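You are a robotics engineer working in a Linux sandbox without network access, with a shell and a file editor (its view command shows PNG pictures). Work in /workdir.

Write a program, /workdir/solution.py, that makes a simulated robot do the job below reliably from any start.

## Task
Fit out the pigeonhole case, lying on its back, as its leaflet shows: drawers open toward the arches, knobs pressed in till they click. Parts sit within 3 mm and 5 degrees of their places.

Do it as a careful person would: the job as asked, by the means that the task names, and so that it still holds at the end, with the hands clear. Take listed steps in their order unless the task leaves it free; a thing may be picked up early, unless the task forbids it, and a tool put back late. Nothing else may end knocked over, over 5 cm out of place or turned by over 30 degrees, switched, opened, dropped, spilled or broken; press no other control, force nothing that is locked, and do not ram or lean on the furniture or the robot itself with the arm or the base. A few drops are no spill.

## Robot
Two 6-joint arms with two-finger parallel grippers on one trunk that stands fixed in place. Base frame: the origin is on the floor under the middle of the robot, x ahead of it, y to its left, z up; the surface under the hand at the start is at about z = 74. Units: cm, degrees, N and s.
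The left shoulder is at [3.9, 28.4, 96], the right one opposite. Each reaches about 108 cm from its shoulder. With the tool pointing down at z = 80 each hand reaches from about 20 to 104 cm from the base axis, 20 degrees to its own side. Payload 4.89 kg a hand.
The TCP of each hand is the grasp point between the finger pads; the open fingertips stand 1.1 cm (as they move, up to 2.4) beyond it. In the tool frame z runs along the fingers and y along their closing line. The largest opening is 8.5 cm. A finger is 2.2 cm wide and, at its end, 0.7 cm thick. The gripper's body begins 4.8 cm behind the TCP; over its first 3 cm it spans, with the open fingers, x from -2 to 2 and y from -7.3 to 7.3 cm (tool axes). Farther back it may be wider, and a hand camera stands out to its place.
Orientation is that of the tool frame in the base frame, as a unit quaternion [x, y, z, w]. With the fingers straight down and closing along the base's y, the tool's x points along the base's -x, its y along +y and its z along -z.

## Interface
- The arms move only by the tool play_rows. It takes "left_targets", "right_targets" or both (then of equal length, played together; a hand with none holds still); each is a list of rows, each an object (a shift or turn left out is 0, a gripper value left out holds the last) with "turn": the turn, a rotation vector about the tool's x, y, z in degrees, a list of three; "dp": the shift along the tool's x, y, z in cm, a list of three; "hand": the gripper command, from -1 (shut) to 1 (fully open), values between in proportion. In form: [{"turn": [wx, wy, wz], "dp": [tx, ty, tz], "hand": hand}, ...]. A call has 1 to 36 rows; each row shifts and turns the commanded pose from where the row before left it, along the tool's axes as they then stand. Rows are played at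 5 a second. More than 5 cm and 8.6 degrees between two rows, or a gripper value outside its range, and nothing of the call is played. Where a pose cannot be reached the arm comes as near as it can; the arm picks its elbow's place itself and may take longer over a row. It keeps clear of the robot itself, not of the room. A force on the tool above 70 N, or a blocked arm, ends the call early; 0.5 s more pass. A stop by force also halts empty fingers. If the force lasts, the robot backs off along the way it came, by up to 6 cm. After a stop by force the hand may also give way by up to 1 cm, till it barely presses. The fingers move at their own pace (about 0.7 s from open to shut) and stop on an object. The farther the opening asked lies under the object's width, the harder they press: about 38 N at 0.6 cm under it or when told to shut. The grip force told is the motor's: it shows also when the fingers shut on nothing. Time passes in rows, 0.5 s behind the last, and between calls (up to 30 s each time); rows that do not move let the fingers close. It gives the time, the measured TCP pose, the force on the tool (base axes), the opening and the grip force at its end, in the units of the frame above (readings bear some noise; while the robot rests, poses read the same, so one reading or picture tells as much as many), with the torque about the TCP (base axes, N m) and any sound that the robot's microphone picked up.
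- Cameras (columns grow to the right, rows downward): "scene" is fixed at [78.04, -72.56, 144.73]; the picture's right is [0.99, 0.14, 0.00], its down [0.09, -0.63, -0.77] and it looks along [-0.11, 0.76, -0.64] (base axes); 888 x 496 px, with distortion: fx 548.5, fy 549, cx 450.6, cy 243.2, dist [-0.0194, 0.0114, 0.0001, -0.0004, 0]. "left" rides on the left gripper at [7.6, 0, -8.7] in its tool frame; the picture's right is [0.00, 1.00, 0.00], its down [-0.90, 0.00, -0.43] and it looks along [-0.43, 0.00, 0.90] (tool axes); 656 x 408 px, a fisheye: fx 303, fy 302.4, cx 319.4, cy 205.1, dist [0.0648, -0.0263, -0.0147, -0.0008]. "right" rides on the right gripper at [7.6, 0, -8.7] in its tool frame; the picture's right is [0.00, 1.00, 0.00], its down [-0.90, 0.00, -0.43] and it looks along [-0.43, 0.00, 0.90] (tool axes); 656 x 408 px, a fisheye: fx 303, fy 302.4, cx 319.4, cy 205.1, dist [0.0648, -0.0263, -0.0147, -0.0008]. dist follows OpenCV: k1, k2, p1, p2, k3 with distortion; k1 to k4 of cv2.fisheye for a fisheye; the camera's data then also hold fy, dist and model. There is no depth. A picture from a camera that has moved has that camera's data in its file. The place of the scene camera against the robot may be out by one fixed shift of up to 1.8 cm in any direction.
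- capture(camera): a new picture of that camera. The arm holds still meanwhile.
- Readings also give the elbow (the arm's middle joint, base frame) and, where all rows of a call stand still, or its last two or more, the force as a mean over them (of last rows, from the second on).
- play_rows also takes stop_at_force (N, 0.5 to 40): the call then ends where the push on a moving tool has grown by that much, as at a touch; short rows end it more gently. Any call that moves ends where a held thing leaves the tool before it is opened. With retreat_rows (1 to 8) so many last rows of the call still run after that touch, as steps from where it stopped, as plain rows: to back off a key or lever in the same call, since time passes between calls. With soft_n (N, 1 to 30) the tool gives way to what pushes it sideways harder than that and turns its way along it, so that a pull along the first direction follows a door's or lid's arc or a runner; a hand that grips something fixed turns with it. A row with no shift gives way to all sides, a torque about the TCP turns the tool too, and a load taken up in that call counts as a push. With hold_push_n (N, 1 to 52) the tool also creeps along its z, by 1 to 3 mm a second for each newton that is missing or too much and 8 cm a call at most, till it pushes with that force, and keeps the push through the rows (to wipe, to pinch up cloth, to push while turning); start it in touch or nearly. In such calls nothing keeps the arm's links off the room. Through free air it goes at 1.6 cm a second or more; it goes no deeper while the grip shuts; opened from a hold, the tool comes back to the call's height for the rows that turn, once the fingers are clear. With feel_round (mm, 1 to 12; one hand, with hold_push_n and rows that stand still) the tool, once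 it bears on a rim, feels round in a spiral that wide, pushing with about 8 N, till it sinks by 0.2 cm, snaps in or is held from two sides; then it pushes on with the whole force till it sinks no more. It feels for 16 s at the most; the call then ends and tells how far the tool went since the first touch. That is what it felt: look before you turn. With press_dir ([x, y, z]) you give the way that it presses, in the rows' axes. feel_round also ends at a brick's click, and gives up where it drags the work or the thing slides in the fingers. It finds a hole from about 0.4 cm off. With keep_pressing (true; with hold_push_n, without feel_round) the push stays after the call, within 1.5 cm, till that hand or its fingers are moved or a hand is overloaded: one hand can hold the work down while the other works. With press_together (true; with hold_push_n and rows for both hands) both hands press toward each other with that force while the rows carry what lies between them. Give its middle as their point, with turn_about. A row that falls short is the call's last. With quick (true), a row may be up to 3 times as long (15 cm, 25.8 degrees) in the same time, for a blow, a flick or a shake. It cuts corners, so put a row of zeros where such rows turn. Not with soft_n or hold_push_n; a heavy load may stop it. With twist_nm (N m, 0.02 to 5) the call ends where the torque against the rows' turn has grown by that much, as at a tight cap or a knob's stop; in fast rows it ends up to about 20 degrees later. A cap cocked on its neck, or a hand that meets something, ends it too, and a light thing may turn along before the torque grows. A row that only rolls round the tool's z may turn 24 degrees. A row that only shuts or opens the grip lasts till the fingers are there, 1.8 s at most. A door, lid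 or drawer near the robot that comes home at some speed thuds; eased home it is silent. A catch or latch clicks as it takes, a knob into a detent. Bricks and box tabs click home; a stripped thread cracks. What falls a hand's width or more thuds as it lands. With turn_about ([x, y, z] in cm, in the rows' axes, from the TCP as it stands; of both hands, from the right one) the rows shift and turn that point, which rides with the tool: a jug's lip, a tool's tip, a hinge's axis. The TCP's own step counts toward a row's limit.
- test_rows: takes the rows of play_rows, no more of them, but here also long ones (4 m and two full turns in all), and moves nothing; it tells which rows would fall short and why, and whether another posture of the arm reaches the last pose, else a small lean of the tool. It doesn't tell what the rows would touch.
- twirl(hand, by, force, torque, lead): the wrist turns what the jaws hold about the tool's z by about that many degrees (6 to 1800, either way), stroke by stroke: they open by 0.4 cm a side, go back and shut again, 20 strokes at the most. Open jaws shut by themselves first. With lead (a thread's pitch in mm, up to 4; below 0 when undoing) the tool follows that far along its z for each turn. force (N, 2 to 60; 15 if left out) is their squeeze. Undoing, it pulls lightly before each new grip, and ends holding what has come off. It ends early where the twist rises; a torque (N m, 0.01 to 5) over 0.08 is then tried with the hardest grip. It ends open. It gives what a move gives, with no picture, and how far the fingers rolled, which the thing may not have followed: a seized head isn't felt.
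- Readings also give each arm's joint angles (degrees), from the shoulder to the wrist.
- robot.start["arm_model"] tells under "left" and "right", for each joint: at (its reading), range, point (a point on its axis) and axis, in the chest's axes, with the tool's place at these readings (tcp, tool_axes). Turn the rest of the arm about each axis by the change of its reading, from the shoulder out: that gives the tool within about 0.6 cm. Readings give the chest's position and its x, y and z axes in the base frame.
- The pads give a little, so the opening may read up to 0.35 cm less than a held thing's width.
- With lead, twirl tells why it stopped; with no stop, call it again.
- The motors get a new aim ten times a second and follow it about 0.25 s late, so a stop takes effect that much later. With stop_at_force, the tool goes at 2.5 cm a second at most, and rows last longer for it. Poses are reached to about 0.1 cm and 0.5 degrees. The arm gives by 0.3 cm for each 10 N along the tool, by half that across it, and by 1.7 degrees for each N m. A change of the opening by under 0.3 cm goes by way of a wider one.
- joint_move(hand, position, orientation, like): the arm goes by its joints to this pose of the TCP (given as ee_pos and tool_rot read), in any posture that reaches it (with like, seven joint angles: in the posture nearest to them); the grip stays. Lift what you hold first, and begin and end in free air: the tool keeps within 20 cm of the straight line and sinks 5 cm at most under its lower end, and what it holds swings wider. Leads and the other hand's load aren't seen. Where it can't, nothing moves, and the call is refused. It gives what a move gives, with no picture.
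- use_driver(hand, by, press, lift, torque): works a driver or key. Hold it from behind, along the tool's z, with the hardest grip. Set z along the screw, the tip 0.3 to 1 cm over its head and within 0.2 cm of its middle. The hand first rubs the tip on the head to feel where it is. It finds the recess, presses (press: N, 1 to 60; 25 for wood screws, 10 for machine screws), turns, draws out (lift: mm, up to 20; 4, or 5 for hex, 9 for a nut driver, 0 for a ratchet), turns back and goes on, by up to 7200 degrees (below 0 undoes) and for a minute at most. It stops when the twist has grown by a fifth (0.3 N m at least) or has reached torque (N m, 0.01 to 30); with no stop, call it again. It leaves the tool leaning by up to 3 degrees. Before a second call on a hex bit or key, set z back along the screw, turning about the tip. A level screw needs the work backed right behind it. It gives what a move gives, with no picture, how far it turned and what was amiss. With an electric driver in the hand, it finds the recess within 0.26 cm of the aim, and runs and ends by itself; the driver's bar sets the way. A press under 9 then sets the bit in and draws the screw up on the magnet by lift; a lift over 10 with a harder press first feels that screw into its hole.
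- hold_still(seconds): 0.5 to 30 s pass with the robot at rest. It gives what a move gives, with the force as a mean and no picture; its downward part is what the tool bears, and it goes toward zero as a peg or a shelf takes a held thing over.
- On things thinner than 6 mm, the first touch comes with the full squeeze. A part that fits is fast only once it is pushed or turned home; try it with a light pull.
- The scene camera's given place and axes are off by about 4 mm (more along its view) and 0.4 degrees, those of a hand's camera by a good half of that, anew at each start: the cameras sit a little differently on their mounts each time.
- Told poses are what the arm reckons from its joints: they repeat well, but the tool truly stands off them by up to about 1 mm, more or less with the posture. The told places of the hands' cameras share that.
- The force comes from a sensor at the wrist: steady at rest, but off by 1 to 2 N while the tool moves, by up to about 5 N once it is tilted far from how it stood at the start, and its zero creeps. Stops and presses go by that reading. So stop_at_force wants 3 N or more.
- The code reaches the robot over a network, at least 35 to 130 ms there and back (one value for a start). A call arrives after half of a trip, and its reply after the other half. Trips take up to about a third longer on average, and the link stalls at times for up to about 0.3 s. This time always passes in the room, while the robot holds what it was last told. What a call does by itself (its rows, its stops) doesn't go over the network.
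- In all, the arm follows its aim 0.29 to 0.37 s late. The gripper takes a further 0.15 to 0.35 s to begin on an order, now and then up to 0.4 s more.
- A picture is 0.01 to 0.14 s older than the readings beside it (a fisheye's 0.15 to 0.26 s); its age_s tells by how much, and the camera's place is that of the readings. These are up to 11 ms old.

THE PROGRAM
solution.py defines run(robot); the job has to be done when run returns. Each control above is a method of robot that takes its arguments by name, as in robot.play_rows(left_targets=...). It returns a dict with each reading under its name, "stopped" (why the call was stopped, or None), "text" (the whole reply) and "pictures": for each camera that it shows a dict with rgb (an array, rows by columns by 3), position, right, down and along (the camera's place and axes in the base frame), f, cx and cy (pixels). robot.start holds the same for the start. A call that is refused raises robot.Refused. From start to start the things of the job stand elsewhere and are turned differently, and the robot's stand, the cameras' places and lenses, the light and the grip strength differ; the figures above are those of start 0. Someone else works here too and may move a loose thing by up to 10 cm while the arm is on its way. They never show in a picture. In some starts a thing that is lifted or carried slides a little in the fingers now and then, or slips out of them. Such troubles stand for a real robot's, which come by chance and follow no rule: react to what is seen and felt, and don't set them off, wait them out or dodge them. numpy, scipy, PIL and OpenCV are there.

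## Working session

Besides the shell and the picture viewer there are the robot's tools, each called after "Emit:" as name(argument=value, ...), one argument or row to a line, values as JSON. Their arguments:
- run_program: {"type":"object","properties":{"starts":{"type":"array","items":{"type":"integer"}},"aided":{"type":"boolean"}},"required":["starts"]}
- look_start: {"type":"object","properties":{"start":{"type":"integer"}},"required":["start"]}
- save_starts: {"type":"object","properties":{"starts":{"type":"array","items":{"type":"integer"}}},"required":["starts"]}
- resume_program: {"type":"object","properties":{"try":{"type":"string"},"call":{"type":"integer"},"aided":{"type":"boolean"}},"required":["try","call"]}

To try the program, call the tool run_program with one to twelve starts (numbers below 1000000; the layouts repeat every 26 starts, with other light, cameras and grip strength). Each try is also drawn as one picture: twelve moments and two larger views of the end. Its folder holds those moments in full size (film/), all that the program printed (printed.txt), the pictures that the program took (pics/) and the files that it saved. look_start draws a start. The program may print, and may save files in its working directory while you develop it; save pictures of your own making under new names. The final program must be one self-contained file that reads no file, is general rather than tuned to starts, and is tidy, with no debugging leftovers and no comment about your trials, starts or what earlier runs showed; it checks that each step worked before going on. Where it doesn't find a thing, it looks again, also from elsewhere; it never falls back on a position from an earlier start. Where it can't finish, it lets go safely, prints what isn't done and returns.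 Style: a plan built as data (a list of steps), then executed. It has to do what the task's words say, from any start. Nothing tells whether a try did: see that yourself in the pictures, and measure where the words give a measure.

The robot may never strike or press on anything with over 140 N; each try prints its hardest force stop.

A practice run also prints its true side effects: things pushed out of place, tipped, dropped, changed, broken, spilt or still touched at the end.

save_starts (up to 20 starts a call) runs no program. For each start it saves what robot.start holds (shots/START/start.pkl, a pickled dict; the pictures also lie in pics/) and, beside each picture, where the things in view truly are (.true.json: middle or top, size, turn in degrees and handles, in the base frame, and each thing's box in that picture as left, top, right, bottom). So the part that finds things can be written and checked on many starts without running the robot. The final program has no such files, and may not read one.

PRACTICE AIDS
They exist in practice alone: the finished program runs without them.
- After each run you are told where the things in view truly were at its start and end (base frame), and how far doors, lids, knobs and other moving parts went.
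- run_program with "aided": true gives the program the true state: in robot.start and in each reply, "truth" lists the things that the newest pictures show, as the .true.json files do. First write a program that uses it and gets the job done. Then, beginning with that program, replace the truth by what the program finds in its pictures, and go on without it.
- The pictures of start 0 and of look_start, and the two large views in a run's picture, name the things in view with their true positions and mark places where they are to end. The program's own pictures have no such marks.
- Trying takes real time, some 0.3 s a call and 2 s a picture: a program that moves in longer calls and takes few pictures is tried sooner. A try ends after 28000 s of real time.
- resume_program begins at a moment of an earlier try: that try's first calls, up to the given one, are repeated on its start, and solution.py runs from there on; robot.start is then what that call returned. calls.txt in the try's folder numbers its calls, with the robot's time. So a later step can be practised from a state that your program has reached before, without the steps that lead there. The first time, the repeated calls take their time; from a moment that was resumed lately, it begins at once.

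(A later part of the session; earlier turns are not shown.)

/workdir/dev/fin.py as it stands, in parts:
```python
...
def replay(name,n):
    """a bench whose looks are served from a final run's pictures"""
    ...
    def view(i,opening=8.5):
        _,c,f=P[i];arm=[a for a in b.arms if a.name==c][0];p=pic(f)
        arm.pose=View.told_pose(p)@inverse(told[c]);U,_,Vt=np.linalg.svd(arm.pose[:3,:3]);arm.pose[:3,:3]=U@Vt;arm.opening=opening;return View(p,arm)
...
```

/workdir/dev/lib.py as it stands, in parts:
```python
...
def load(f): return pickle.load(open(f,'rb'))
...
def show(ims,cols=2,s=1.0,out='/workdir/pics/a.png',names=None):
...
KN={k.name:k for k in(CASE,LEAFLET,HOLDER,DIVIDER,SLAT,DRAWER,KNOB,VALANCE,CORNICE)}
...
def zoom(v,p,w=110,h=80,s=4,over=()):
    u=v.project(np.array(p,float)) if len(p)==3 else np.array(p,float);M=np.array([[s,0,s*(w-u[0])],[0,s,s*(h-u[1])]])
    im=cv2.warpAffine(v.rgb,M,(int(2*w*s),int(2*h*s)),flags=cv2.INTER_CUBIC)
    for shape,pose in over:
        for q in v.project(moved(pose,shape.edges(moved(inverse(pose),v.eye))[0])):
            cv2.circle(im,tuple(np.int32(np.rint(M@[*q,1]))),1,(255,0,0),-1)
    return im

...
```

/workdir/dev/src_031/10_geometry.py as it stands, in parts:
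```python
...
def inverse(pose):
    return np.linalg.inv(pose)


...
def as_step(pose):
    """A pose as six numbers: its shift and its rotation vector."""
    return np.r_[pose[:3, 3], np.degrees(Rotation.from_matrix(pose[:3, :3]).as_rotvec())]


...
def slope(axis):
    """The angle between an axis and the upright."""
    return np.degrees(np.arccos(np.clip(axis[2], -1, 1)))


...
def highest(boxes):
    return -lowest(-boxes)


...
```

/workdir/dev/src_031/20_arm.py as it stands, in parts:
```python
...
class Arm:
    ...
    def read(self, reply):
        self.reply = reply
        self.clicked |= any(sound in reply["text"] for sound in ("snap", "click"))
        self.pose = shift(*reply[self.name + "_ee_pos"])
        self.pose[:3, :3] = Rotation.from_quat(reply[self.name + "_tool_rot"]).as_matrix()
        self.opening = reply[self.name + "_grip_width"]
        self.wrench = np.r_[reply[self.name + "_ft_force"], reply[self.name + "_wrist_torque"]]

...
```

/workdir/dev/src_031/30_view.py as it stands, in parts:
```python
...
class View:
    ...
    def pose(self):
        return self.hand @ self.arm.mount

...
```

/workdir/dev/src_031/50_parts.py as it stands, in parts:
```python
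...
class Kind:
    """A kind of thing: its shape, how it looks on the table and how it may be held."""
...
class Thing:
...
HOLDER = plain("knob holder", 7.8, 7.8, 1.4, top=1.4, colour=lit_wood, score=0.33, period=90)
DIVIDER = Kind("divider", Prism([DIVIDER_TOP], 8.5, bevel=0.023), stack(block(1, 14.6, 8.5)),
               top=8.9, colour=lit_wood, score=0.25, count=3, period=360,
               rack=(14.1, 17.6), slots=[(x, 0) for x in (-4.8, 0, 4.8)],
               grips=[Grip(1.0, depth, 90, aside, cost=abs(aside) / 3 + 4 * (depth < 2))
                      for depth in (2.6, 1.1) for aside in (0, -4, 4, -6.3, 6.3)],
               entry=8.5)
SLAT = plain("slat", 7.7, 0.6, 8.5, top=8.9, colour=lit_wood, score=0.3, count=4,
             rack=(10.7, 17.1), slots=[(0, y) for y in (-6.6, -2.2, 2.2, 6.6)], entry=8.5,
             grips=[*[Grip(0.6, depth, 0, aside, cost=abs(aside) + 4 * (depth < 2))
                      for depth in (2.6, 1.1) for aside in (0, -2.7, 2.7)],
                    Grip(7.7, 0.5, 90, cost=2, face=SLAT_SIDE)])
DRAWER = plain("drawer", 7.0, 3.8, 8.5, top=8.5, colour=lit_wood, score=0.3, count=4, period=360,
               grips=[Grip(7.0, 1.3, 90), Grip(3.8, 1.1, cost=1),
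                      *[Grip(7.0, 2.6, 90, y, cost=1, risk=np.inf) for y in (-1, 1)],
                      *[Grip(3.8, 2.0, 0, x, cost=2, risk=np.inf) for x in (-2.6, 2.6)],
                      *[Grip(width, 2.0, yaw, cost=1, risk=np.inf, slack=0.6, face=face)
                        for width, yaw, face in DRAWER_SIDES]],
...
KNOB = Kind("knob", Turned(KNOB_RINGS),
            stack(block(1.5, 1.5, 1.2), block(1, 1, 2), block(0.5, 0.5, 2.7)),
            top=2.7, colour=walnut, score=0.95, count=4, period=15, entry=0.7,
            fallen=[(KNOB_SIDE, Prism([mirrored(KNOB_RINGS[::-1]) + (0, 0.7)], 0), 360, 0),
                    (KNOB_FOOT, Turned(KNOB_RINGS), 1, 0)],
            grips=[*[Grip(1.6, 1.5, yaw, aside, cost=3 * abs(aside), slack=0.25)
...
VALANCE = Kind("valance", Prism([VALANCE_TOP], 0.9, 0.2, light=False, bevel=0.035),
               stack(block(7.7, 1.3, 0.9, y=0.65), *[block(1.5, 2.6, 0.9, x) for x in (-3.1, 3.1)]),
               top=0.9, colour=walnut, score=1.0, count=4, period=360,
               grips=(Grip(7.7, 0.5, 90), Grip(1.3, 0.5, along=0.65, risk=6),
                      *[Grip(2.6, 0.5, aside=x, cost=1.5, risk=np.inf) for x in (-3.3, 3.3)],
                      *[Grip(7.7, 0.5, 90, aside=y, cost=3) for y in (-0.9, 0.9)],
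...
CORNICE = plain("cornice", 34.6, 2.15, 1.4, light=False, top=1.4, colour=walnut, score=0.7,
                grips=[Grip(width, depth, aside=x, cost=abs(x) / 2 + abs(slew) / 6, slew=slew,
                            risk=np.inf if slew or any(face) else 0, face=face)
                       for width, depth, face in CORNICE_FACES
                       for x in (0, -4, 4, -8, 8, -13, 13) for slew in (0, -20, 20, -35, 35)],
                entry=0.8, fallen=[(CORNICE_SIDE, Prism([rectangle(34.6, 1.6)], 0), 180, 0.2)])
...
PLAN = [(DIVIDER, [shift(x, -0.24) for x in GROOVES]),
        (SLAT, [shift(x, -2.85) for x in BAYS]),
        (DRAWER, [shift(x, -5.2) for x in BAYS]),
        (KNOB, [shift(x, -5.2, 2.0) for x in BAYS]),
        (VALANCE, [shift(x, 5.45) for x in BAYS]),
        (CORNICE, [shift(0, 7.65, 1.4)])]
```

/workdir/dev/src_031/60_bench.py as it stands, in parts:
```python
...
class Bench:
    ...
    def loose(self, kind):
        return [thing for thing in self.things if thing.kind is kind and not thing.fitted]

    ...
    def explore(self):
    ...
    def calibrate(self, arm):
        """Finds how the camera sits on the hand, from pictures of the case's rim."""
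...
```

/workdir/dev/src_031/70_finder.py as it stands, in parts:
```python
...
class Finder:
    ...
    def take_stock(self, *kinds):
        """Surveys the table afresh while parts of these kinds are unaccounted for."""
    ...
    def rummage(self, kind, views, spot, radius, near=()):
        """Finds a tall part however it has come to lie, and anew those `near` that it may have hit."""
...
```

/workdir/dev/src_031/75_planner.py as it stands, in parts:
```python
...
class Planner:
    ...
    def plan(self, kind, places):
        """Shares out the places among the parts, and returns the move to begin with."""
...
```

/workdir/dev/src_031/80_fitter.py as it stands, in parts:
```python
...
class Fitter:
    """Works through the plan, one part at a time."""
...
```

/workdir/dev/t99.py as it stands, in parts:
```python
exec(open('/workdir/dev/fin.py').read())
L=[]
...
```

```bash
cd /workdir; cat src/00_head.py src/10_geometry.py src/30_view.py src/40_shapes.py src/45_rods.py
```

```text
"""Fits out the pigeonhole case as its leaflet shows.

The hand cameras find the case and the parts.  A list of steps, one for each part in
the leaflet's order, is then worked through: choose a grasp that suits both ends of the
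way, pick the part, measure it in the fingers, feel it into its place and check it.
Lengths are in cm, angles in degrees, forces in N; poses are 4 x 4 matrices.
"""
import contextlib
import functools
import itertools
from dataclasses import dataclass

import cv2
import numpy as np
from scipy.optimize import linear_sum_assignment
from scipy.spatial.transform import Rotation

TABLE = 74.0


class Trouble(Exception):
    """Something did not go as planned."""


# ---------------------------------------------------------------------------- geometry

def shift(x=0.0, y=0.0, z=0.0):
    pose = np.eye(4)
    pose[:3, 3] = x, y, z
    return pose


def turn(x=0.0, y=0.0, z=0.0):
    pose = np.eye(4)
    pose[:3, :3] = cv2.Rodrigues(np.radians([x, y, z]).astype(float))[0]
    return pose


def inverse(pose):
    return np.linalg.inv(pose)


def moved(pose, points):
    return np.asarray(points, float) @ pose[:3, :3].T + pose[:3, 3]


def as_step(pose):
    """A pose as six numbers: its shift and its rotation vector."""
    return np.r_[pose[:3, 3], np.degrees(Rotation.from_matrix(pose[:3, :3]).as_rotvec())]


def as_pose(step):
    return shift(*step[:3]) @ turn(*step[3:])


def heading(pose):
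    return np.degrees(np.arctan2(pose[1, 0], pose[0, 0]))


def slope(axis):
    """The angle between an axis and the upright."""
    return np.degrees(np.arccos(np.clip(axis[2], -1, 1)))


def distance(a, b):
    return np.linalg.norm(a[:3, 3] - b[:3, 3])


def unit(vectors):
    return vectors / (np.linalg.norm(vectors, axis=-1, keepdims=True) + 1e-12)


def line(start, goal, pace=3.0, spin=6.0):
    """Poses on the straight way to the goal, at most `pace` and `spin` apart."""
    step = as_step(inverse(start) @ goal)
    count = int(np.ceil(max(np.linalg.norm(step[:3]) / pace, np.linalg.norm(step[3:]) / spin, 1)))
    return [start @ as_pose(step * (k + 1) / count) for k in range(count)]


def box(x, y, z):
    """A box, given by its three spans, as the matrix that maps the cube [-1, 1] onto it."""
    low, high = np.array([x, y, z], float).T
    return shift(*(low + high) / 2) @ np.diag([*abs(high - low) / 2, 1])


CORNERS = np.array(list(itertools.product((-1, 1), repeat=3)))


def stack(*groups):
    return np.concatenate([np.reshape(group, (-1, 4, 4)) for group in (*groups, [])])


def lowest(boxes):
    return (boxes[:, 2, 3] - abs(boxes[:, 2, :3]).sum(1)).min()


def highest(boxes):
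    return -lowest(-boxes)


def gaps(movers, others, far=6.0):
    """For each of the first boxes, how far it is at least from all others (up to `far`)."""
    least = np.full(len(movers), far)
    size_a, size_b = (np.linalg.norm(b[:, :3, :3], axis=1) for b in (movers, others))
    span_a, span_b = (abs(b[:, :3, :3]).sum(2) for b in (movers, others))
    apart = abs(others[None, :, :3, 3] - movers[:, None, :3, 3]) - span_a[:, None] - span_b
    i, j = np.nonzero(apart.max(2) < far)
    a, b = movers[i, :3, :3].swapaxes(1, 2), others[j, :3, :3].swapaxes(1, 2)
    dirs_a, dirs_b = a / size_a[i, :, None], b / size_b[j, :, None]
    crossed = unit(np.cross(dirs_a[:, :, None], dirs_b[:, None]).reshape(-1, 9, 3))
    axes = np.concatenate([dirs_a, dirs_b, crossed], 1)
    between = (others[j, :3, 3] - movers[i, :3, 3])[:, None]
    along = abs(axes @ np.concatenate([between, a, b], 1).swapaxes(1, 2))
    room = np.where(abs(axes).sum(2) > 0.9, along[..., 0] - along[..., 1:].sum(2), -far)
    np.minimum.at(least, i, room.max(1))
    return least


def within(points, boxes, margin):
    """Which points lie in one of the boxes, or within a margin of it."""
    limits = 1 + margin / np.linalg.norm(boxes[:, :3, :3], axis=1)
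    return np.any([np.all(abs(moved(inverse(one), points)) < limit, -1)
                   for one, limit in zip(boxes, limits)], 0)


def hidden(eye, points, boxes):
    """Which points lie behind one of the boxes, seen from the eye."""
    covered = np.zeros(len(points), bool)
    for into in np.linalg.inv(boxes):
        start, way = moved(into, eye)[:, None], into[:3, :3] @ (points - eye).T + 1e-12
        first, second = (-1 - start) / way, (1 - start) / way
        enter, leave = np.minimum(first, second).max(0), np.maximum(first, second).min(0)
        covered |= (enter < leave) & (enter < 1) & (leave > 0)
    return covered


# ---------------------------------------------------------------------------- pictures

FLAT, FLAT_FOCAL = np.array([450, 300]), 300    # half the size of a straightened picture; its lens


class View:
    """A picture of a hand's camera, with the hand's pose at that moment."""

    def __init__(self, picture, arm):
        self.arm, self.hand, self.opening = arm, arm.pose, arm.opening
        self.focal = np.array([picture["f"], picture["fy"]])
        self.centre = np.array([picture["cx"], picture["cy"]])
        self.lens = np.array(picture["dist"], float)
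        self.rgb = np.asarray(picture["rgb"])

    @staticmethod
    def told_pose(picture):
        pose = shift(*picture["position"])
        pose[:3, :3] = np.array([picture["right"], picture["down"], picture["along"]]).T
        return pose

    @property
    def pose(self):
        return self.hand @ self.arm.mount

    @property
    def eye(self):
        return self.pose[:3, 3]

    def project(self, points):
        local = moved(inverse(self.pose), points)
        radius = np.hypot(local[..., 0], local[..., 1]) + 1e-9
        angle = np.minimum(np.arctan2(radius, local[..., 2]), 1.25)
        bent = angle * np.polyval([*self.lens[::-1], 1], angle ** 2)
        return local[..., :2] * (bent / radius)[..., None] * self.focal + self.centre

    def rays(self, pixels):
        """Unit directions, in the camera's frame, through the given pixels."""
        flat = (np.asarray(pixels, float) - self.centre) / self.focal
        bent = np.linalg.norm(flat, axis=-1, keepdims=True) + 1e-9
        table = np.linspace(0, 1.15, 200)
        angle = np.interp(bent, table * np.polyval([*self.lens[::-1], 1], table ** 2), table)
        return np.concatenate([flat / bent * np.sin(angle), np.cos(angle)], -1)

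    def smooth(self):
        return cv2.GaussianBlur(self.rgb.astype(np.float32), (0, 0), 0.7)

    def usable(self):
        """1 where the picture shows the room, 0 on the gripper and outside the lens."""
        height, width = self.rgb.shape[:2]
        pixels = np.mgrid[1.5:width:4, 1.5:height:4].T
        rays = self.rays(pixels.reshape(-1, 2))
        mount = self.arm.mount
        free = ~hidden(mount[:3, 3], moved(mount, 30 * rays), hand_boxes(round(self.opening, 1))[:9])
        free = (free & (rays[:, 2] > 0.53)).reshape(pixels.shape[:2]).astype(np.float32)
        return cv2.resize(cv2.erode(free, np.ones((3, 3))), (width, height))

    def shows(self, points, blockers):
        """Which of the points are in plain sight."""
        return ((sample(self.usable, self.project(points)[None])[0] > 0.99)
                & ~hidden(self.eye, points, blockers))

    def tones(self):
        """How warm, green and light each pixel is, against the table's blue."""
        red, green, blue = cv2.split(np.log(self.smooth + 4))
        tones = cv2.merge([red - blue, green - (red + blue) / 2, (red + green + blue) / 3])
        room = tones[::4, ::4][self.usable[::4, ::4] > 0.9]
        room = room[room[:, 2] > np.percentile(room[:, 2], 10)]
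        tones -= np.median(room[room[:, 0] < np.percentile(room[:, 0], 6) + 0.08], axis=0)
        burnt = ramp(self.smooth[..., 0], 240, 252)     # there it is warmer than it looks
        tones[..., 0] += burnt * np.maximum(0.4 - tones[..., 0], 0)
        return tones

    def strokes(self):
        """The straight edges of wood: the rays to their ends, and a flat picture of their numbers."""
        def rays(pixels):
            flat = (pixels - FLAT) / FLAT_FOCAL
            return unit(np.dstack([flat, np.ones(flat.shape[:2])])) @ self.pose[:3, :3].T

        pixels = self.project(self.eye + rays(np.mgrid[:2 * FLAT[0], :2 * FLAT[1]].T))
        usable = sample(self.usable, pixels) > 0.9
        warm = cv2.dilate(sample(self.tones[..., 0], pixels), np.ones((5, 5))) * usable
        ends = cv2.createLineSegmentDetector(quant=1.5).detect(sample(self.rgb[..., 0], pixels))[0]
        ends = ends.reshape(-1, 2, 2)
        lengths = np.linalg.norm(ends[:, 0] - ends[:, 1], axis=1)
        keep = (sample(warm, ends.mean(1)[None])[0] > 0.45) & (lengths > 12)
        ends, numbers = ends[keep][np.argsort(lengths[keep])], usable - np.int32(2)
        for number, (a, b) in enumerate(np.int32(16 * ends)):
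            cv2.line(numbers, a, b, number, 3, shift=4)
        return rays(ends), numbers

    def planes(self):
        """The normals of the planes through the eye and each stroke."""
        return unit(np.cross(*self.strokes[0].swapaxes(0, 1)))

    def drawn(self, points, ways):
        """Whether a stroke runs through each point in its direction, and whether it is in view."""
        local = moved(inverse(self.pose), points)
        flat = FLAT_FOCAL * local[..., :2] / np.maximum(local[..., 2:], 0.1) + FLAT
        x, y = np.moveaxis(np.rint(flat).clip(0, 2 * FLAT - 1).astype(int), -1, 0)
        number = self.strokes[1][y, x]
        if not len(self.planes):
            return number > 0, number > -2
        return (number >= 0) & (abs(np.sum(self.planes[number] * ways, -1)) < 0.07), number > -2


def sample(image, pixels):
    pixels = np.asarray(pixels, np.float32)
    return cv2.remap(image, pixels[..., 0], pixels[..., 1], cv2.INTER_LINEAR)


def ramp(values, low, high):
    return np.clip((values - low) / (high - low), 0, 1)


def table_top(warm, green, light):
    """For the table's colour, against the floor's and the wall's; wood may lie anywhere."""
    return np.interp(warm, [0.1, 0.2, 0.5, 0.7], [1, -1, -1, 0])


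def orange(warm, green, light):
    return 2 * ramp(warm, 0.65, 0.85) * ramp(green, 0.04, 0.1) - 1


def lit_wood(warm, green, light):
    return np.clip(light + warm / 2, 0, 1.1) * ramp(warm, 0.15, 0.35)


def walnut(warm, green, light):
    """1 for dark wood, -1 for the table and the mat, 0 for what else may stand before it."""
    wood = ramp(warm, 0.2, 0.36)
    return wood * ramp(green + 0.1 * np.maximum(light, -0.2), 0.035, 0.005) + wood - 1


def paper(warm, green, light):
    return 2 * ramp(light, 0.15, 0.35) * ramp(warm, 0.12, 0.2) * ramp(warm, 0.65, 0.5) - 1


class Grid:
    """A level raster in a frame of its own."""

    def __init__(self, frame, xs, ys, cell):
        self.frame, self.cell = frame, cell
        self.xy = np.mgrid[xs[0]:xs[1]:cell, ys[0]:ys[1]:cell].T
        self.shape = self.xy.shape[:2]

    def points(self, z):
        return moved(self.frame, np.dstack([self.xy, np.full(self.shape, z - self.frame[2, 3])]))

    def slice(self, views, z, colour, steep=4, blockers=stack()):
        """What the views together show of a colour at this height; steep looks count most."""
        points = self.points(z)
        coarse = points[1::3, 1::3]
        total, weights = np.zeros(self.shape, np.float32), 0.03
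        for view in views:
            pixels = view.project(points)
            free = ~hidden(view.eye, coarse.reshape(-1, 3), blockers).reshape(coarse.shape[:2])
            weight = (sample(view.usable, pixels) * unit(view.eye - points)[..., 2] ** steep
                      * cv2.resize(np.float32(free), self.shape[::-1]) ** 3)
            total += weight * colour(*cv2.split(sample(view.tones, pixels)))
            weights = weights + weight
        return (total / weights).astype(np.float32)

    def match(self, layers, yaws, apart=2.0):
        """The places where a pattern fits, best first, as (score, pose).

        Each layer is a slice, the pattern's points on it, and the weight of their mean.
        """
        best, best_yaw = np.full(self.shape, -9, np.float32), np.zeros(self.shape)
        for yaw in yaws:
            score = 0
            for image, points, weight in layers:
                cells = np.rint(points @ turn(z=-yaw)[:2, :2] / self.cell).astype(int)
                reach = abs(cells).max(0)
                kernel = np.zeros(2 * reach[::-1] + 1, np.float32)
                np.add.at(kernel, tuple((cells + reach).T[::-1]), weight / len(cells))
                score = score + cv2.filter2D(image, -1, kernel, borderType=cv2.BORDER_CONSTANT)
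            best_yaw[score > best] = yaw
            best = np.maximum(best, score)
        peaks = best >= cv2.dilate(best, np.ones((2 * int(apart / self.cell) + 1,) * 2))
        order = np.argsort(-best[peaks])[:24]
        return [(score, self.frame @ shift(*xy) @ turn(z=yaw)) for score, xy, yaw
                in zip(best[peaks][order], self.xy[peaks][order], best_yaw[peaks][order])]


# ------------------------------------------------------------------------------ shapes
# Every thing's frame has its origin in the middle of its top face, with z upward.

UP = np.array([0.0, 0.0, 1.0])


def rectangle(width, depth, x=0.0, y=0.0):
    return np.array([(-1, -1), (1, -1), (1, 1), (-1, 1)]) * (width / 2, depth / 2) + (x, y)


def mirrored(right_half):
    """An outline from its right half, which is listed from front to back."""
    return np.r_[right_half, np.array(right_half)[::-1] * (-1, 1)]


def inset(outline, margin):
    """A counter-clockwise outline, drawn in by a margin all round."""
    after = unit(np.roll(outline, -1, 0) - outline)[:, ::-1] * (-1, 1)
    before = np.roll(after, 1, 0)
    return outline + margin * (before + after) / (1 + np.sum(before * after, 1, keepdims=True))


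def walk(outline, spacing, margin=0.0):
    """Points along a counter-clockwise outline, and the outward normal at each."""
    points, normals = [], []
    for a, b in zip(outline, np.roll(outline, -1, 0)):
        length = np.linalg.norm(b - a)
        count = max(1, round((length - 2 * margin) / spacing), 3 * bool(margin and length > 0.5))
        if length > 2 * margin:
            way = (b - a) / length
            points += [a + way * (margin + (length - 2 * margin) * (k + 0.5) / count)
                       for k in range(count)]
            normals += [(way[1], -way[0])] * count
    return np.array(points), np.array(normals)


def level(xy, z=0.0):
    return np.c_[xy, np.full(len(xy), z)]


class Prism:
    """A flat-topped shape with upright sides.  Light tops also stand out from their sides."""

    def __init__(self, outlines, height, spacing=0.3, light=True, bevel=0.0):
        outlines = [inset(outline, bevel) for outline in outlines]
        self.outlines, self.height, self.light = outlines, height, light
        walks = [walk(outline, spacing, 0.08) for outline in outlines]
        self.points, self.normals = (level(np.concatenate(part)) for part in zip(*walks))
        hull = cv2.convexHull(np.float32(outlines[0]))[:, 0]
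        ways = level(unit(np.roll(hull, -1, 0) - hull))
        self.corners = [([*corner, -depth], np.cross(before, UP), np.cross(after, UP))
                        for corner, before, after in zip(hull, np.roll(ways, 1, 0), ways)
                        for depth in np.arange(0.25, height - 0.1, spacing)
                        if np.cross(before, after)[2] > 0.7]

    def pattern(self, margin):
        """Points just inside and just outside the top's edge."""
        return [(self.points + side * margin * self.normals)[:, :2] for side in (-1, 1)]

    def edges(self, eye):
        """The edges that show from the eye: points, directions and which way is out."""
        facing = np.sum(unit(eye - self.points) * self.normals, 1)
        side = facing * self.height / (np.linalg.norm(eye - self.points, axis=1) + self.height)
        above, below = eye[2] > 0, eye[2] < -self.height
        top = ((side >= 0.001) != above) | (self.light & (side > 0.01))
        foot = (side >= 0.001) != below
        along = np.cross(UP, self.normals)
        lower = [(self.points[foot] - self.height * UP, along[foot], self.normals[foot] - UP)]
        if self.corners:
            points, first, second = np.array(self.corners).swapaxes(0, 1)
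            rim = np.sum((eye - points) * first, 1) * np.sum((eye - points) * second, 1) < 0
            lower.append((points[rim], 0 * points[rim] + UP, (first + second)[rim]))
        lower = [np.concatenate(part) for part in zip(*lower)]
        crossings = eye + (lower[0] - eye) * eye[2] / (eye[2] - lower[0][:, 2:])
        free = [not above or cv2.pointPolygonTest(np.float32(self.outlines[0]), (x, y), True) < 0.005
                for x, y, _ in crossings]
        upper = self.points, along, self.normals + UP * (not above)
        return [np.concatenate([high[top], low[free]]) for high, low in zip(upper, lower)]


class Turned:
    """A round shape, given by the radius and the height of its rings from the top down."""

    light = False

    def __init__(self, rings):
        self.radii, self.heights = np.array(rings, float).T
        around = np.concatenate([np.linspace(0, 2 * np.pi, round(60 * radius), False)
                                 for radius in self.radii])
        radii, heights = np.repeat(rings, np.rint(60 * self.radii).astype(int), 0).T
        self.normals = level(np.c_[np.cos(around), np.sin(around)])
        self.points = radii[:, None] * self.normals + heights[:, None] * UP

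    def radius(self, heights):
        return np.interp(-heights, -self.heights, self.radii, 0, 0)

    def pattern(self, margin):
        """Points within and just outside its widest ring."""
        return [self.normals[:, :2] * (self.radii.max() + side * margin) for side in (-1, 1.5)]

    def edges(self, eye):
        """Its outline: where lines of sight graze its rings, or the flanks between them."""
        heights = np.tile(np.arange(-0.05, self.heights[-1] + 0.02, -0.1), 2)
        radii = self.radius(heights)
        slopes = (self.radius(heights + 0.01) - radii) / 0.01
        grazing = (radii + slopes * (eye[2] - heights)) / np.hypot(*eye[:2])
        around = (np.arctan2(eye[1], eye[0])
                  + np.repeat((-1, 1), len(heights) // 2) * np.arccos(grazing.clip(-1, 1)))
        normals = level(np.c_[np.cos(around), np.sin(around)])
        points = np.r_[self.points, radii[:, None] * normals + heights[:, None] * UP]
        along = np.r_[np.cross(UP, self.normals), slopes[:, None] * normals + UP]
        sights = points[:, None] + np.linspace(-3, 3, 120)[:, None] * unit(eye - points)[:, None]
        rim = np.all(np.hypot(sights[..., 0], sights[..., 1]) > self.radius(sights[..., 2]) - 0.003, 1)
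        rim[len(self.points):] &= abs(grazing) < 1
        return points[rim], along[rim], np.r_[self.normals, normals][rim]


def find_edges(view, shape, pose, blockers, reach):
    """Looks across each edge of the shape, `reach` pixels either way, for it in the picture.

    Returns the edge's points, and in the picture: where they are, the way across, and
    the contrast there.
    """
    points, along, out = shape.edges(moved(inverse(pose), view.eye))
    shown = view.shows(moved(pose, points), blockers)
    points, along, out = points[shown], along[shown], out[shown]
    pixels = view.project(moved(pose, points))
    if not len(points):
        return points, pixels, pixels, np.zeros(0)
    tangent = unit(view.project(moved(pose, points + 0.01 * along)) - pixels)
    across = tangent[:, ::-1] * (1, -1)
    outward = view.project(moved(pose, points + 0.01 * out)) - pixels
    across *= np.sign(np.sum(across * outward, 1))[:, None]
    offsets = np.arange(-reach - 1.5, reach + 1.6, 0.5)
    probes = pixels[:, None] + offsets[:, None] * across[:, None]
    profile = sum(sample(view.smooth, probes + k * tangent[:, None]) for k in (-1.2, 0, 1.2)) / 3
    drop, offsets = profile[:, :-4] - profile[:, 4:], offsets[2:-2]
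    contrast = np.linalg.norm(drop, axis=2) / np.sqrt(3)
    if shape.light:
        contrast = np.where((points[:, 2:] == 0) & (drop[..., 0] < 0), 0.3, 1) * contrast
    peak = (contrast[:, 1:-1] >= contrast[:, :-2]) & (contrast[:, 1:-1] > contrast[:, 2:])
    liking = peak * np.sqrt(contrast[:, 1:-1]) * np.exp(-0.5 * (offsets[1:-1] / reach) ** 2)
    rows, best = np.arange(len(points)), liking.argmax(1) + 1
    before, at, after = (contrast[rows, best + k] for k in (-1, 0, 1))
    offset = offsets[best] + 0.25 * ((after - before) / (2 * at - before - after + 1e-6)).clip(-2, 2)
    return points, pixels + offset[:, None] * across, across, at * peak.any(1)


def agreement(view, shape, pose, blockers):
    """The share of a shape's edges that the picture shows, lengthwise and crosswise alike."""
    points, seen, across, contrast = find_edges(view, shape, pose, blockers, 2.5)
    miss = np.sum((view.project(moved(pose, points)) - seen) * across, 1)
    shares = ramp(contrast, 2, 8) / (1 + miss ** 4) @ across ** 2 / (np.sum(across ** 2, 0) + 1)
    return shares.mean()


def fit(views, shape, pose, spread, blockers=stack(), reaches=(5, 3, 2), calibrate=(),
        pivot=np.eye(4)):
    """Fits a shape's pose to the edges in the views.

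    `spread` tells how far the pose may be off along and about the axes of `pivot` (0: not
    at all).  The camera mounts of the arms in `calibrate` are fitted along.  Returns the
    pose and the share of the edges that the pictures bear out.
    """
    spread = np.r_[spread, [0.4, 0.4, 0.4, 0.5, 0.5, 0.5] * len(calibrate)]
    mounts, free = [arm.mount for arm in calibrate], np.flatnonzero(spread)

    def placed(values):
        steps = np.zeros(len(spread))
        steps[free] = values * spread[free]
        for k, arm in enumerate(calibrate):
            arm.mount = mounts[k] @ as_pose(steps[6 * k + 6:6 * k + 12])
        return pose @ pivot @ as_pose(steps[:6]) @ inverse(pivot)

    def misses(values):
        guess = placed(values)
        return np.concatenate([np.sum((view.project(moved(guess, points)) - seen) * across, 1)
                               for view, (points, seen, across, _) in zip(views, edges)])

    values, ones = np.zeros(len(free)), np.eye(len(free))
    for reach in reaches:
        edges = [find_edges(view, shape, placed(values), blockers, reach) for view in views]
        weights = ramp(np.concatenate([[], *[edge[3] for edge in edges]]), 2, 12)
        if weights.sum() < 8:
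            return placed(0 * values), 0.0
        miss = misses(values)
        slopes = np.stack([misses(values + 0.01 * one) - miss for one in ones], 1) / 0.01
        change = 0 * values
        for _ in range(12):
            pull = slopes.T * weights / (1 + ((miss + slopes @ change) / (0.2 * reach)) ** 2)
            change = -np.linalg.solve(pull @ slopes + ones, pull @ miss + values)
        values = values + change
    return placed(values), float(np.mean((abs(misses(values)) < 0.9) & (weights > 0.2)))


# ----------------------------------------------------------- boxes that lie any way round

def find_rods(views, spot, radius, known):
    """Straight edges in space round a spot, by their ends: where strokes of three views meet."""
    found = []
    for view in views:
        rays, rods, numbers = view.strokes[0], [np.zeros((0, 2, 3))], [np.zeros(0, int)]
        for other in [other for other in views if other is not view]:
            depths = other.planes @ (other.eye - view.eye) / (rays @ other.planes.T)
            ends = view.eye + depths.swapaxes(1, 2)[..., None] * rays[:, None]
            middles, lengths = ends.mean(2), np.linalg.norm(ends[:, :, 0] - ends[:, :, 1], axis=2)
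            spans = np.sum(other.strokes[0].prod(1), 1)
            nearness = np.einsum("nmi,mei->nme", unit(middles - other.eye), other.strokes[0])
            fair = ((nearness.min(2) > spans) & (abs(view.planes @ other.planes.T) < 0.97)
                    & (abs(lengths - 8.5) < 7) & np.all(abs(ends[..., 2] - TABLE - 9) < 9.3, 2)
                    & (np.linalg.norm((middles - spot)[..., :2], axis=2) < radius))
            rods.append(ends[fair])
            numbers.append(np.nonzero(fair)[0])
        rods, numbers = np.concatenate(rods), np.concatenate(numbers)
        spans = rods[:, 1:] - rods[:, :1]
        points = rods[:, :1] + np.linspace(0.1, 0.9, 5)[:, None] * spans
        votes = sum(other.drawn(points, unit(spans))[0].mean(1) for other in views)
        order = np.argsort(-votes)
        best = order[np.unique(numbers[order], return_index=True)[1]]
        best = best[(votes[best] > 2.7) & (within(points[best], known, 0.25).mean(1) < 0.7)]
        found += [((votes[k] - 2) ** 2 * np.linalg.norm(spans[k]), rods[k]) for k in best]
    found.sort(key=lambda entry: -entry[0])
    return np.reshape([rod for _, rod in found[:450]], (-1, 2, 3))


def boxes_on(rods, size):
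    """The middles' poses of all boxes of this half size that have two of the rods for edges."""
    middles, spans = rods.mean(1), rods[:, 1] - rods[:, 0]
    ways, halves = unit(spans), np.linalg.norm(spans, axis=1) / 2
    i, j = np.nonzero((abs(ways @ ways.T) < 0.07) & (halves[:, None] > halves))
    third = unit(np.cross(ways[i], ways[j]))
    axes = np.stack([ways[i], np.cross(third, ways[i]), third], 2)
    x, y, z = np.einsum("nij,ni->jn", axes, middles[j] - middles[i])
    found = []
    for order, side in itertools.product(map(list, itertools.permutations(range(3))), (1, -1)):
        a, b, c = size[order]
        fair = ((abs(abs(x) - a) + halves[i] < a + 0.6) & (abs(abs(y) - b) + halves[j] < b + 0.6)
                & (abs(abs(z - side * c) - c) < 0.25))
        offsets = np.c_[x - np.sign(x) * a, np.sign(y) * b, 0 * z + side * c][fair]
        poses = np.tile(np.eye(4), (len(offsets), 1, 1))
        poses[:, :3, order] = axes[fair]
        poses[:, :3, 3] = middles[i[fair]] + np.einsum("nij,nj->ni", axes[fair], offsets)
        poses[:, :3, 0] *= np.linalg.det(poses)[:, None]
        found.append(poses[poses[:, 2, 3] - abs(poses[:, 2, :3]) @ size > TABLE - 0.4])
    return stack(*found)


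def outlined(views, middles, size, known):
    """For each such box, the share of its edges that strokes run along."""
    marks = np.array([np.roll((along, a, b), axis) for axis in range(3)
                      for along in np.linspace(-1, 1, 2 * int(size[axis]) + 3)[1:-1]
                      for a in (-1, 1) for b in (-1, 1)])
    faces, axes = marks * (abs(marks) == 1), middles[:, :3, :3].swapaxes(1, 2)
    points, ways = marks * size @ axes + middles[:, None, :3, 3], (1 - abs(faces)) @ axes
    own, hits, count = ~within(points, known, 0.15), 0, 30
    for view in views:
        eyes = np.einsum("nij,nj->ni", axes, view.eye - middles[:, :3, 3]) / size
        facing = own & ((eyes[:, None] * faces).max(2) > 1)
        drawn, shown = view.drawn(points, ways)
        hits, count = hits + np.sum(drawn & facing, 1), count + np.sum(shown & facing, 1)
    return hits / count
```

```bash
cd /workdir; export OMP_NUM_THREADS=1; cat dev/t99.py | head -30; cat > dev/t102.py <<'E'
exec(open('/workdir/dev/fin.py').read())
def note(*a):
    if a[0]=='rummage': print(a)
b=replay('031_start124',124);f=Fitter(b);T=time.time()
b.explore();f.finder.take_stock(DIVIDER, SLAT, DRAWER, HOLDER, CORNICE, VALANCE, KNOB)
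for a in b.arms: b.calibrate(a)
print(b.next,time.time()-T,[(t.kind.name,t.pose[:3,3].round(1)) for t in b.things if t.kind.name in('divider','case')])
pickle.dump(dict(things=[(t.kind.name,t.pose,t.fitted,t.kind.boxes if t.kind.name=='rack' else None) for t in b.things],mounts={a.name:a.mount for a in b.arms},table=b.table,length=b.length,room=b.room,unknown=b.unknown,slots={k.name:v for k,v in b.slots.items()}),open('dev/s124.pkl','wb'))
E
python dev/t102.py; grep -n capture runs/031_start124/calls.txt | sed -n '26,40p;68,80p' | tr '\n' ' '
```

```text
exec(open('/workdir/dev/fin.py').read())
L=[]
def note(*a):
    if a[0]=='holes' and len(a[2]): L.append(f'holes {np.median(a[2]):.2f}')
    if a[0]=='cand' and a[1]=='cornice': L.append(f'({a[3]/.7+a[4]:.2f} s{a[4]:.2f} t{a[6]:.0f})')
for n in map(int,sys.argv[1:]):
    L.clear()
    try:
        b=replay(f'026_start{n}',n);b.explore();f=Fitter(b);f.finder.take_stock(DIVIDER, SLAT, DRAWER, HOLDER, CORNICE)
        print(n,b.loose(CORNICE)[0].tilt,*L,flush=True)
    except Exception as e: print(n,'EXC',repr(e),*L,flush=True)
27 30.548843383789062 [('case', array([74. , 17.9, 83.3])), ('divider', array([45.5, 40.6, 82.9])), ('divider', array([48.8, 37.2, 82.9])), ('divider', array([52.2, 33.8, 82.9]))]
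90:90 202.4 s capture 93:93 209.5 s capture 98:98 214.1 s capture 105:105 232.7 s capture 108:108 238.8 s capture 111:111 242.8 s capture 114:114 250.9 s capture 117:117 253.8 s capture 120:120 258.0 s capture 123:123 262.3 s capture 126:126 266.6 s capture 129:129 269.8 s capture 134:134 299.9 s capture 137:137 307.1 s capture 145:145 314.2 s capture 579:579 957.9 s capture 584:584 962.2 s capture 591:591 973.4 s capture 594:594 979.7 s capture 597:597 983.7 s capture 600:600 992.0 s capture 604:604 1005.0 s capture 608:608 1016.2 s capture 611:611 1020.5 s capture 614:614 1024.7 s capture 617:617 1029.2 s capture 622:622 1055.4 s capture 625:625 1062.7 s capture 
```

```bash
cd /workdir; export OMP_NUM_THREADS=1; cat > dev/b124.py <<'E'
exec(open('/workdir/dev/fin.py').read())
def restore(b,S):
    b.things=[Thing(KN.get(n) or Kind(n,None,bx),p.copy(),f) for n,p,f,bx in S['things']];b.case=b.things[0]
    for a in b.arms: a.mount=S['mounts'][a.name]
    b.table,b.length,b.room,b.unknown=S['table'],S['length'],S['room'],S['unknown'];b.slots={KN[k]:v for k,v in S['slots'].items()}
    b.calibrated=list(b.arms);b.active=b.arms[0]
def b124():
    b=replay('031_start124',124);restore(b,load('/workdir/dev/s124.pkl'));return b
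E
cat > dev/t103.py <<'E'
exec(open('/workdir/dev/b124.py').read())
def note(*a):
    if a[0]=='rummage': print(a)
O=[]
for ids in ((30,31,32,33),(30,31,32,33,34),(35,36,37,38)):
    b=b124();f=Fitter(b);d=min(b.loose(DIVIDER),key=lambda t:t.pose[0,3]);b.things.remove(d)
    V=[b.view(i,2.4) for i in ids];T=time.time()
    f.finder.rummage(DIVIDER,V,np.array([80,13,77.]),25)
    t=b.things[-1]
    if t.kind is DIVIDER:
        print(ids,highest(t.boxes),t.tilt,as_step(inverse(b.case.pose)@t.pose),time.time()-T)
        O+=[zoom(v,(t.pose@DIVIDER.middle)[:3,3],120,90,1.5,[(DIVIDER.shape,t.pose)]) for v in V[-4:]]
        try:
            m=f.planner.plan(DIVIDER,PLAN[0][1]);print('plan',m.part is t,m.cost,m.grip,m.place is None,m.arm.name,slope(-(t.pose@m.hold)[:3,2]))
        except Trouble as e: print(e)
show(O,4)
E
python dev/t103.py
```

```text
('rummage', array([1.29, 0.6 , 0.56]), (array([78.01, 13.43, 85.9 ]), np.float64(44.40590800084061)))
(30, 31, 32, 33) 91.01249696675586 44.40590800084061 [ -5.9    1.26   2.6  -43.54 -10.65  26.18] 1.431056022644043
plan True 2.2202954854193946 Grip(width=1.0, depth=2.6, yaw=90, aside=0, along=0.0, cost=0.0, risk=0.0, slew=0.0, slack=0.35, face=(0, 0, 0, 0, 0, 0)) False left 44.4059080008406
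('rummage', array([1.3 , 0.99, 0.98]), (array([78.01, 13.41, 85.9 ]), np.float64(44.44614846574587)))
(30, 31, 32, 33, 34) 91.01167421017513 44.44614846574587 [ -5.92   1.28   2.6  -43.56 -10.71  26.18] 1.9086146354675293
plan True 2.222307454753329 Grip(width=1.0, depth=2.6, yaw=90, aside=0, along=0.0, cost=0.0, risk=0.0, slew=0.0, slack=0.35, face=(0, 0, 0, 0, 0, 0)) False left 34.446149095066424
('rummage', array([1.28, 1.21, 1.2 ]), (array([77.34, 21.18, 75.38]), np.float64(89.98203875040205)))
(35, 36, 37, 38) 76.03125220423749 89.98203875040205 [ -0.83  -4.64  -7.92  54.51 -77.15  52.95] 1.4197089672088623
plan False 8.537736462515938e-08 Grip(width=1.0, depth=2.6, yaw=90, aside=0, along=0.0, cost=0.0, risk=0.0, slew=0.0, slack=0.35, face=(0, 0, 0, 0, 0, 0)) False left 89.98203875040205
```

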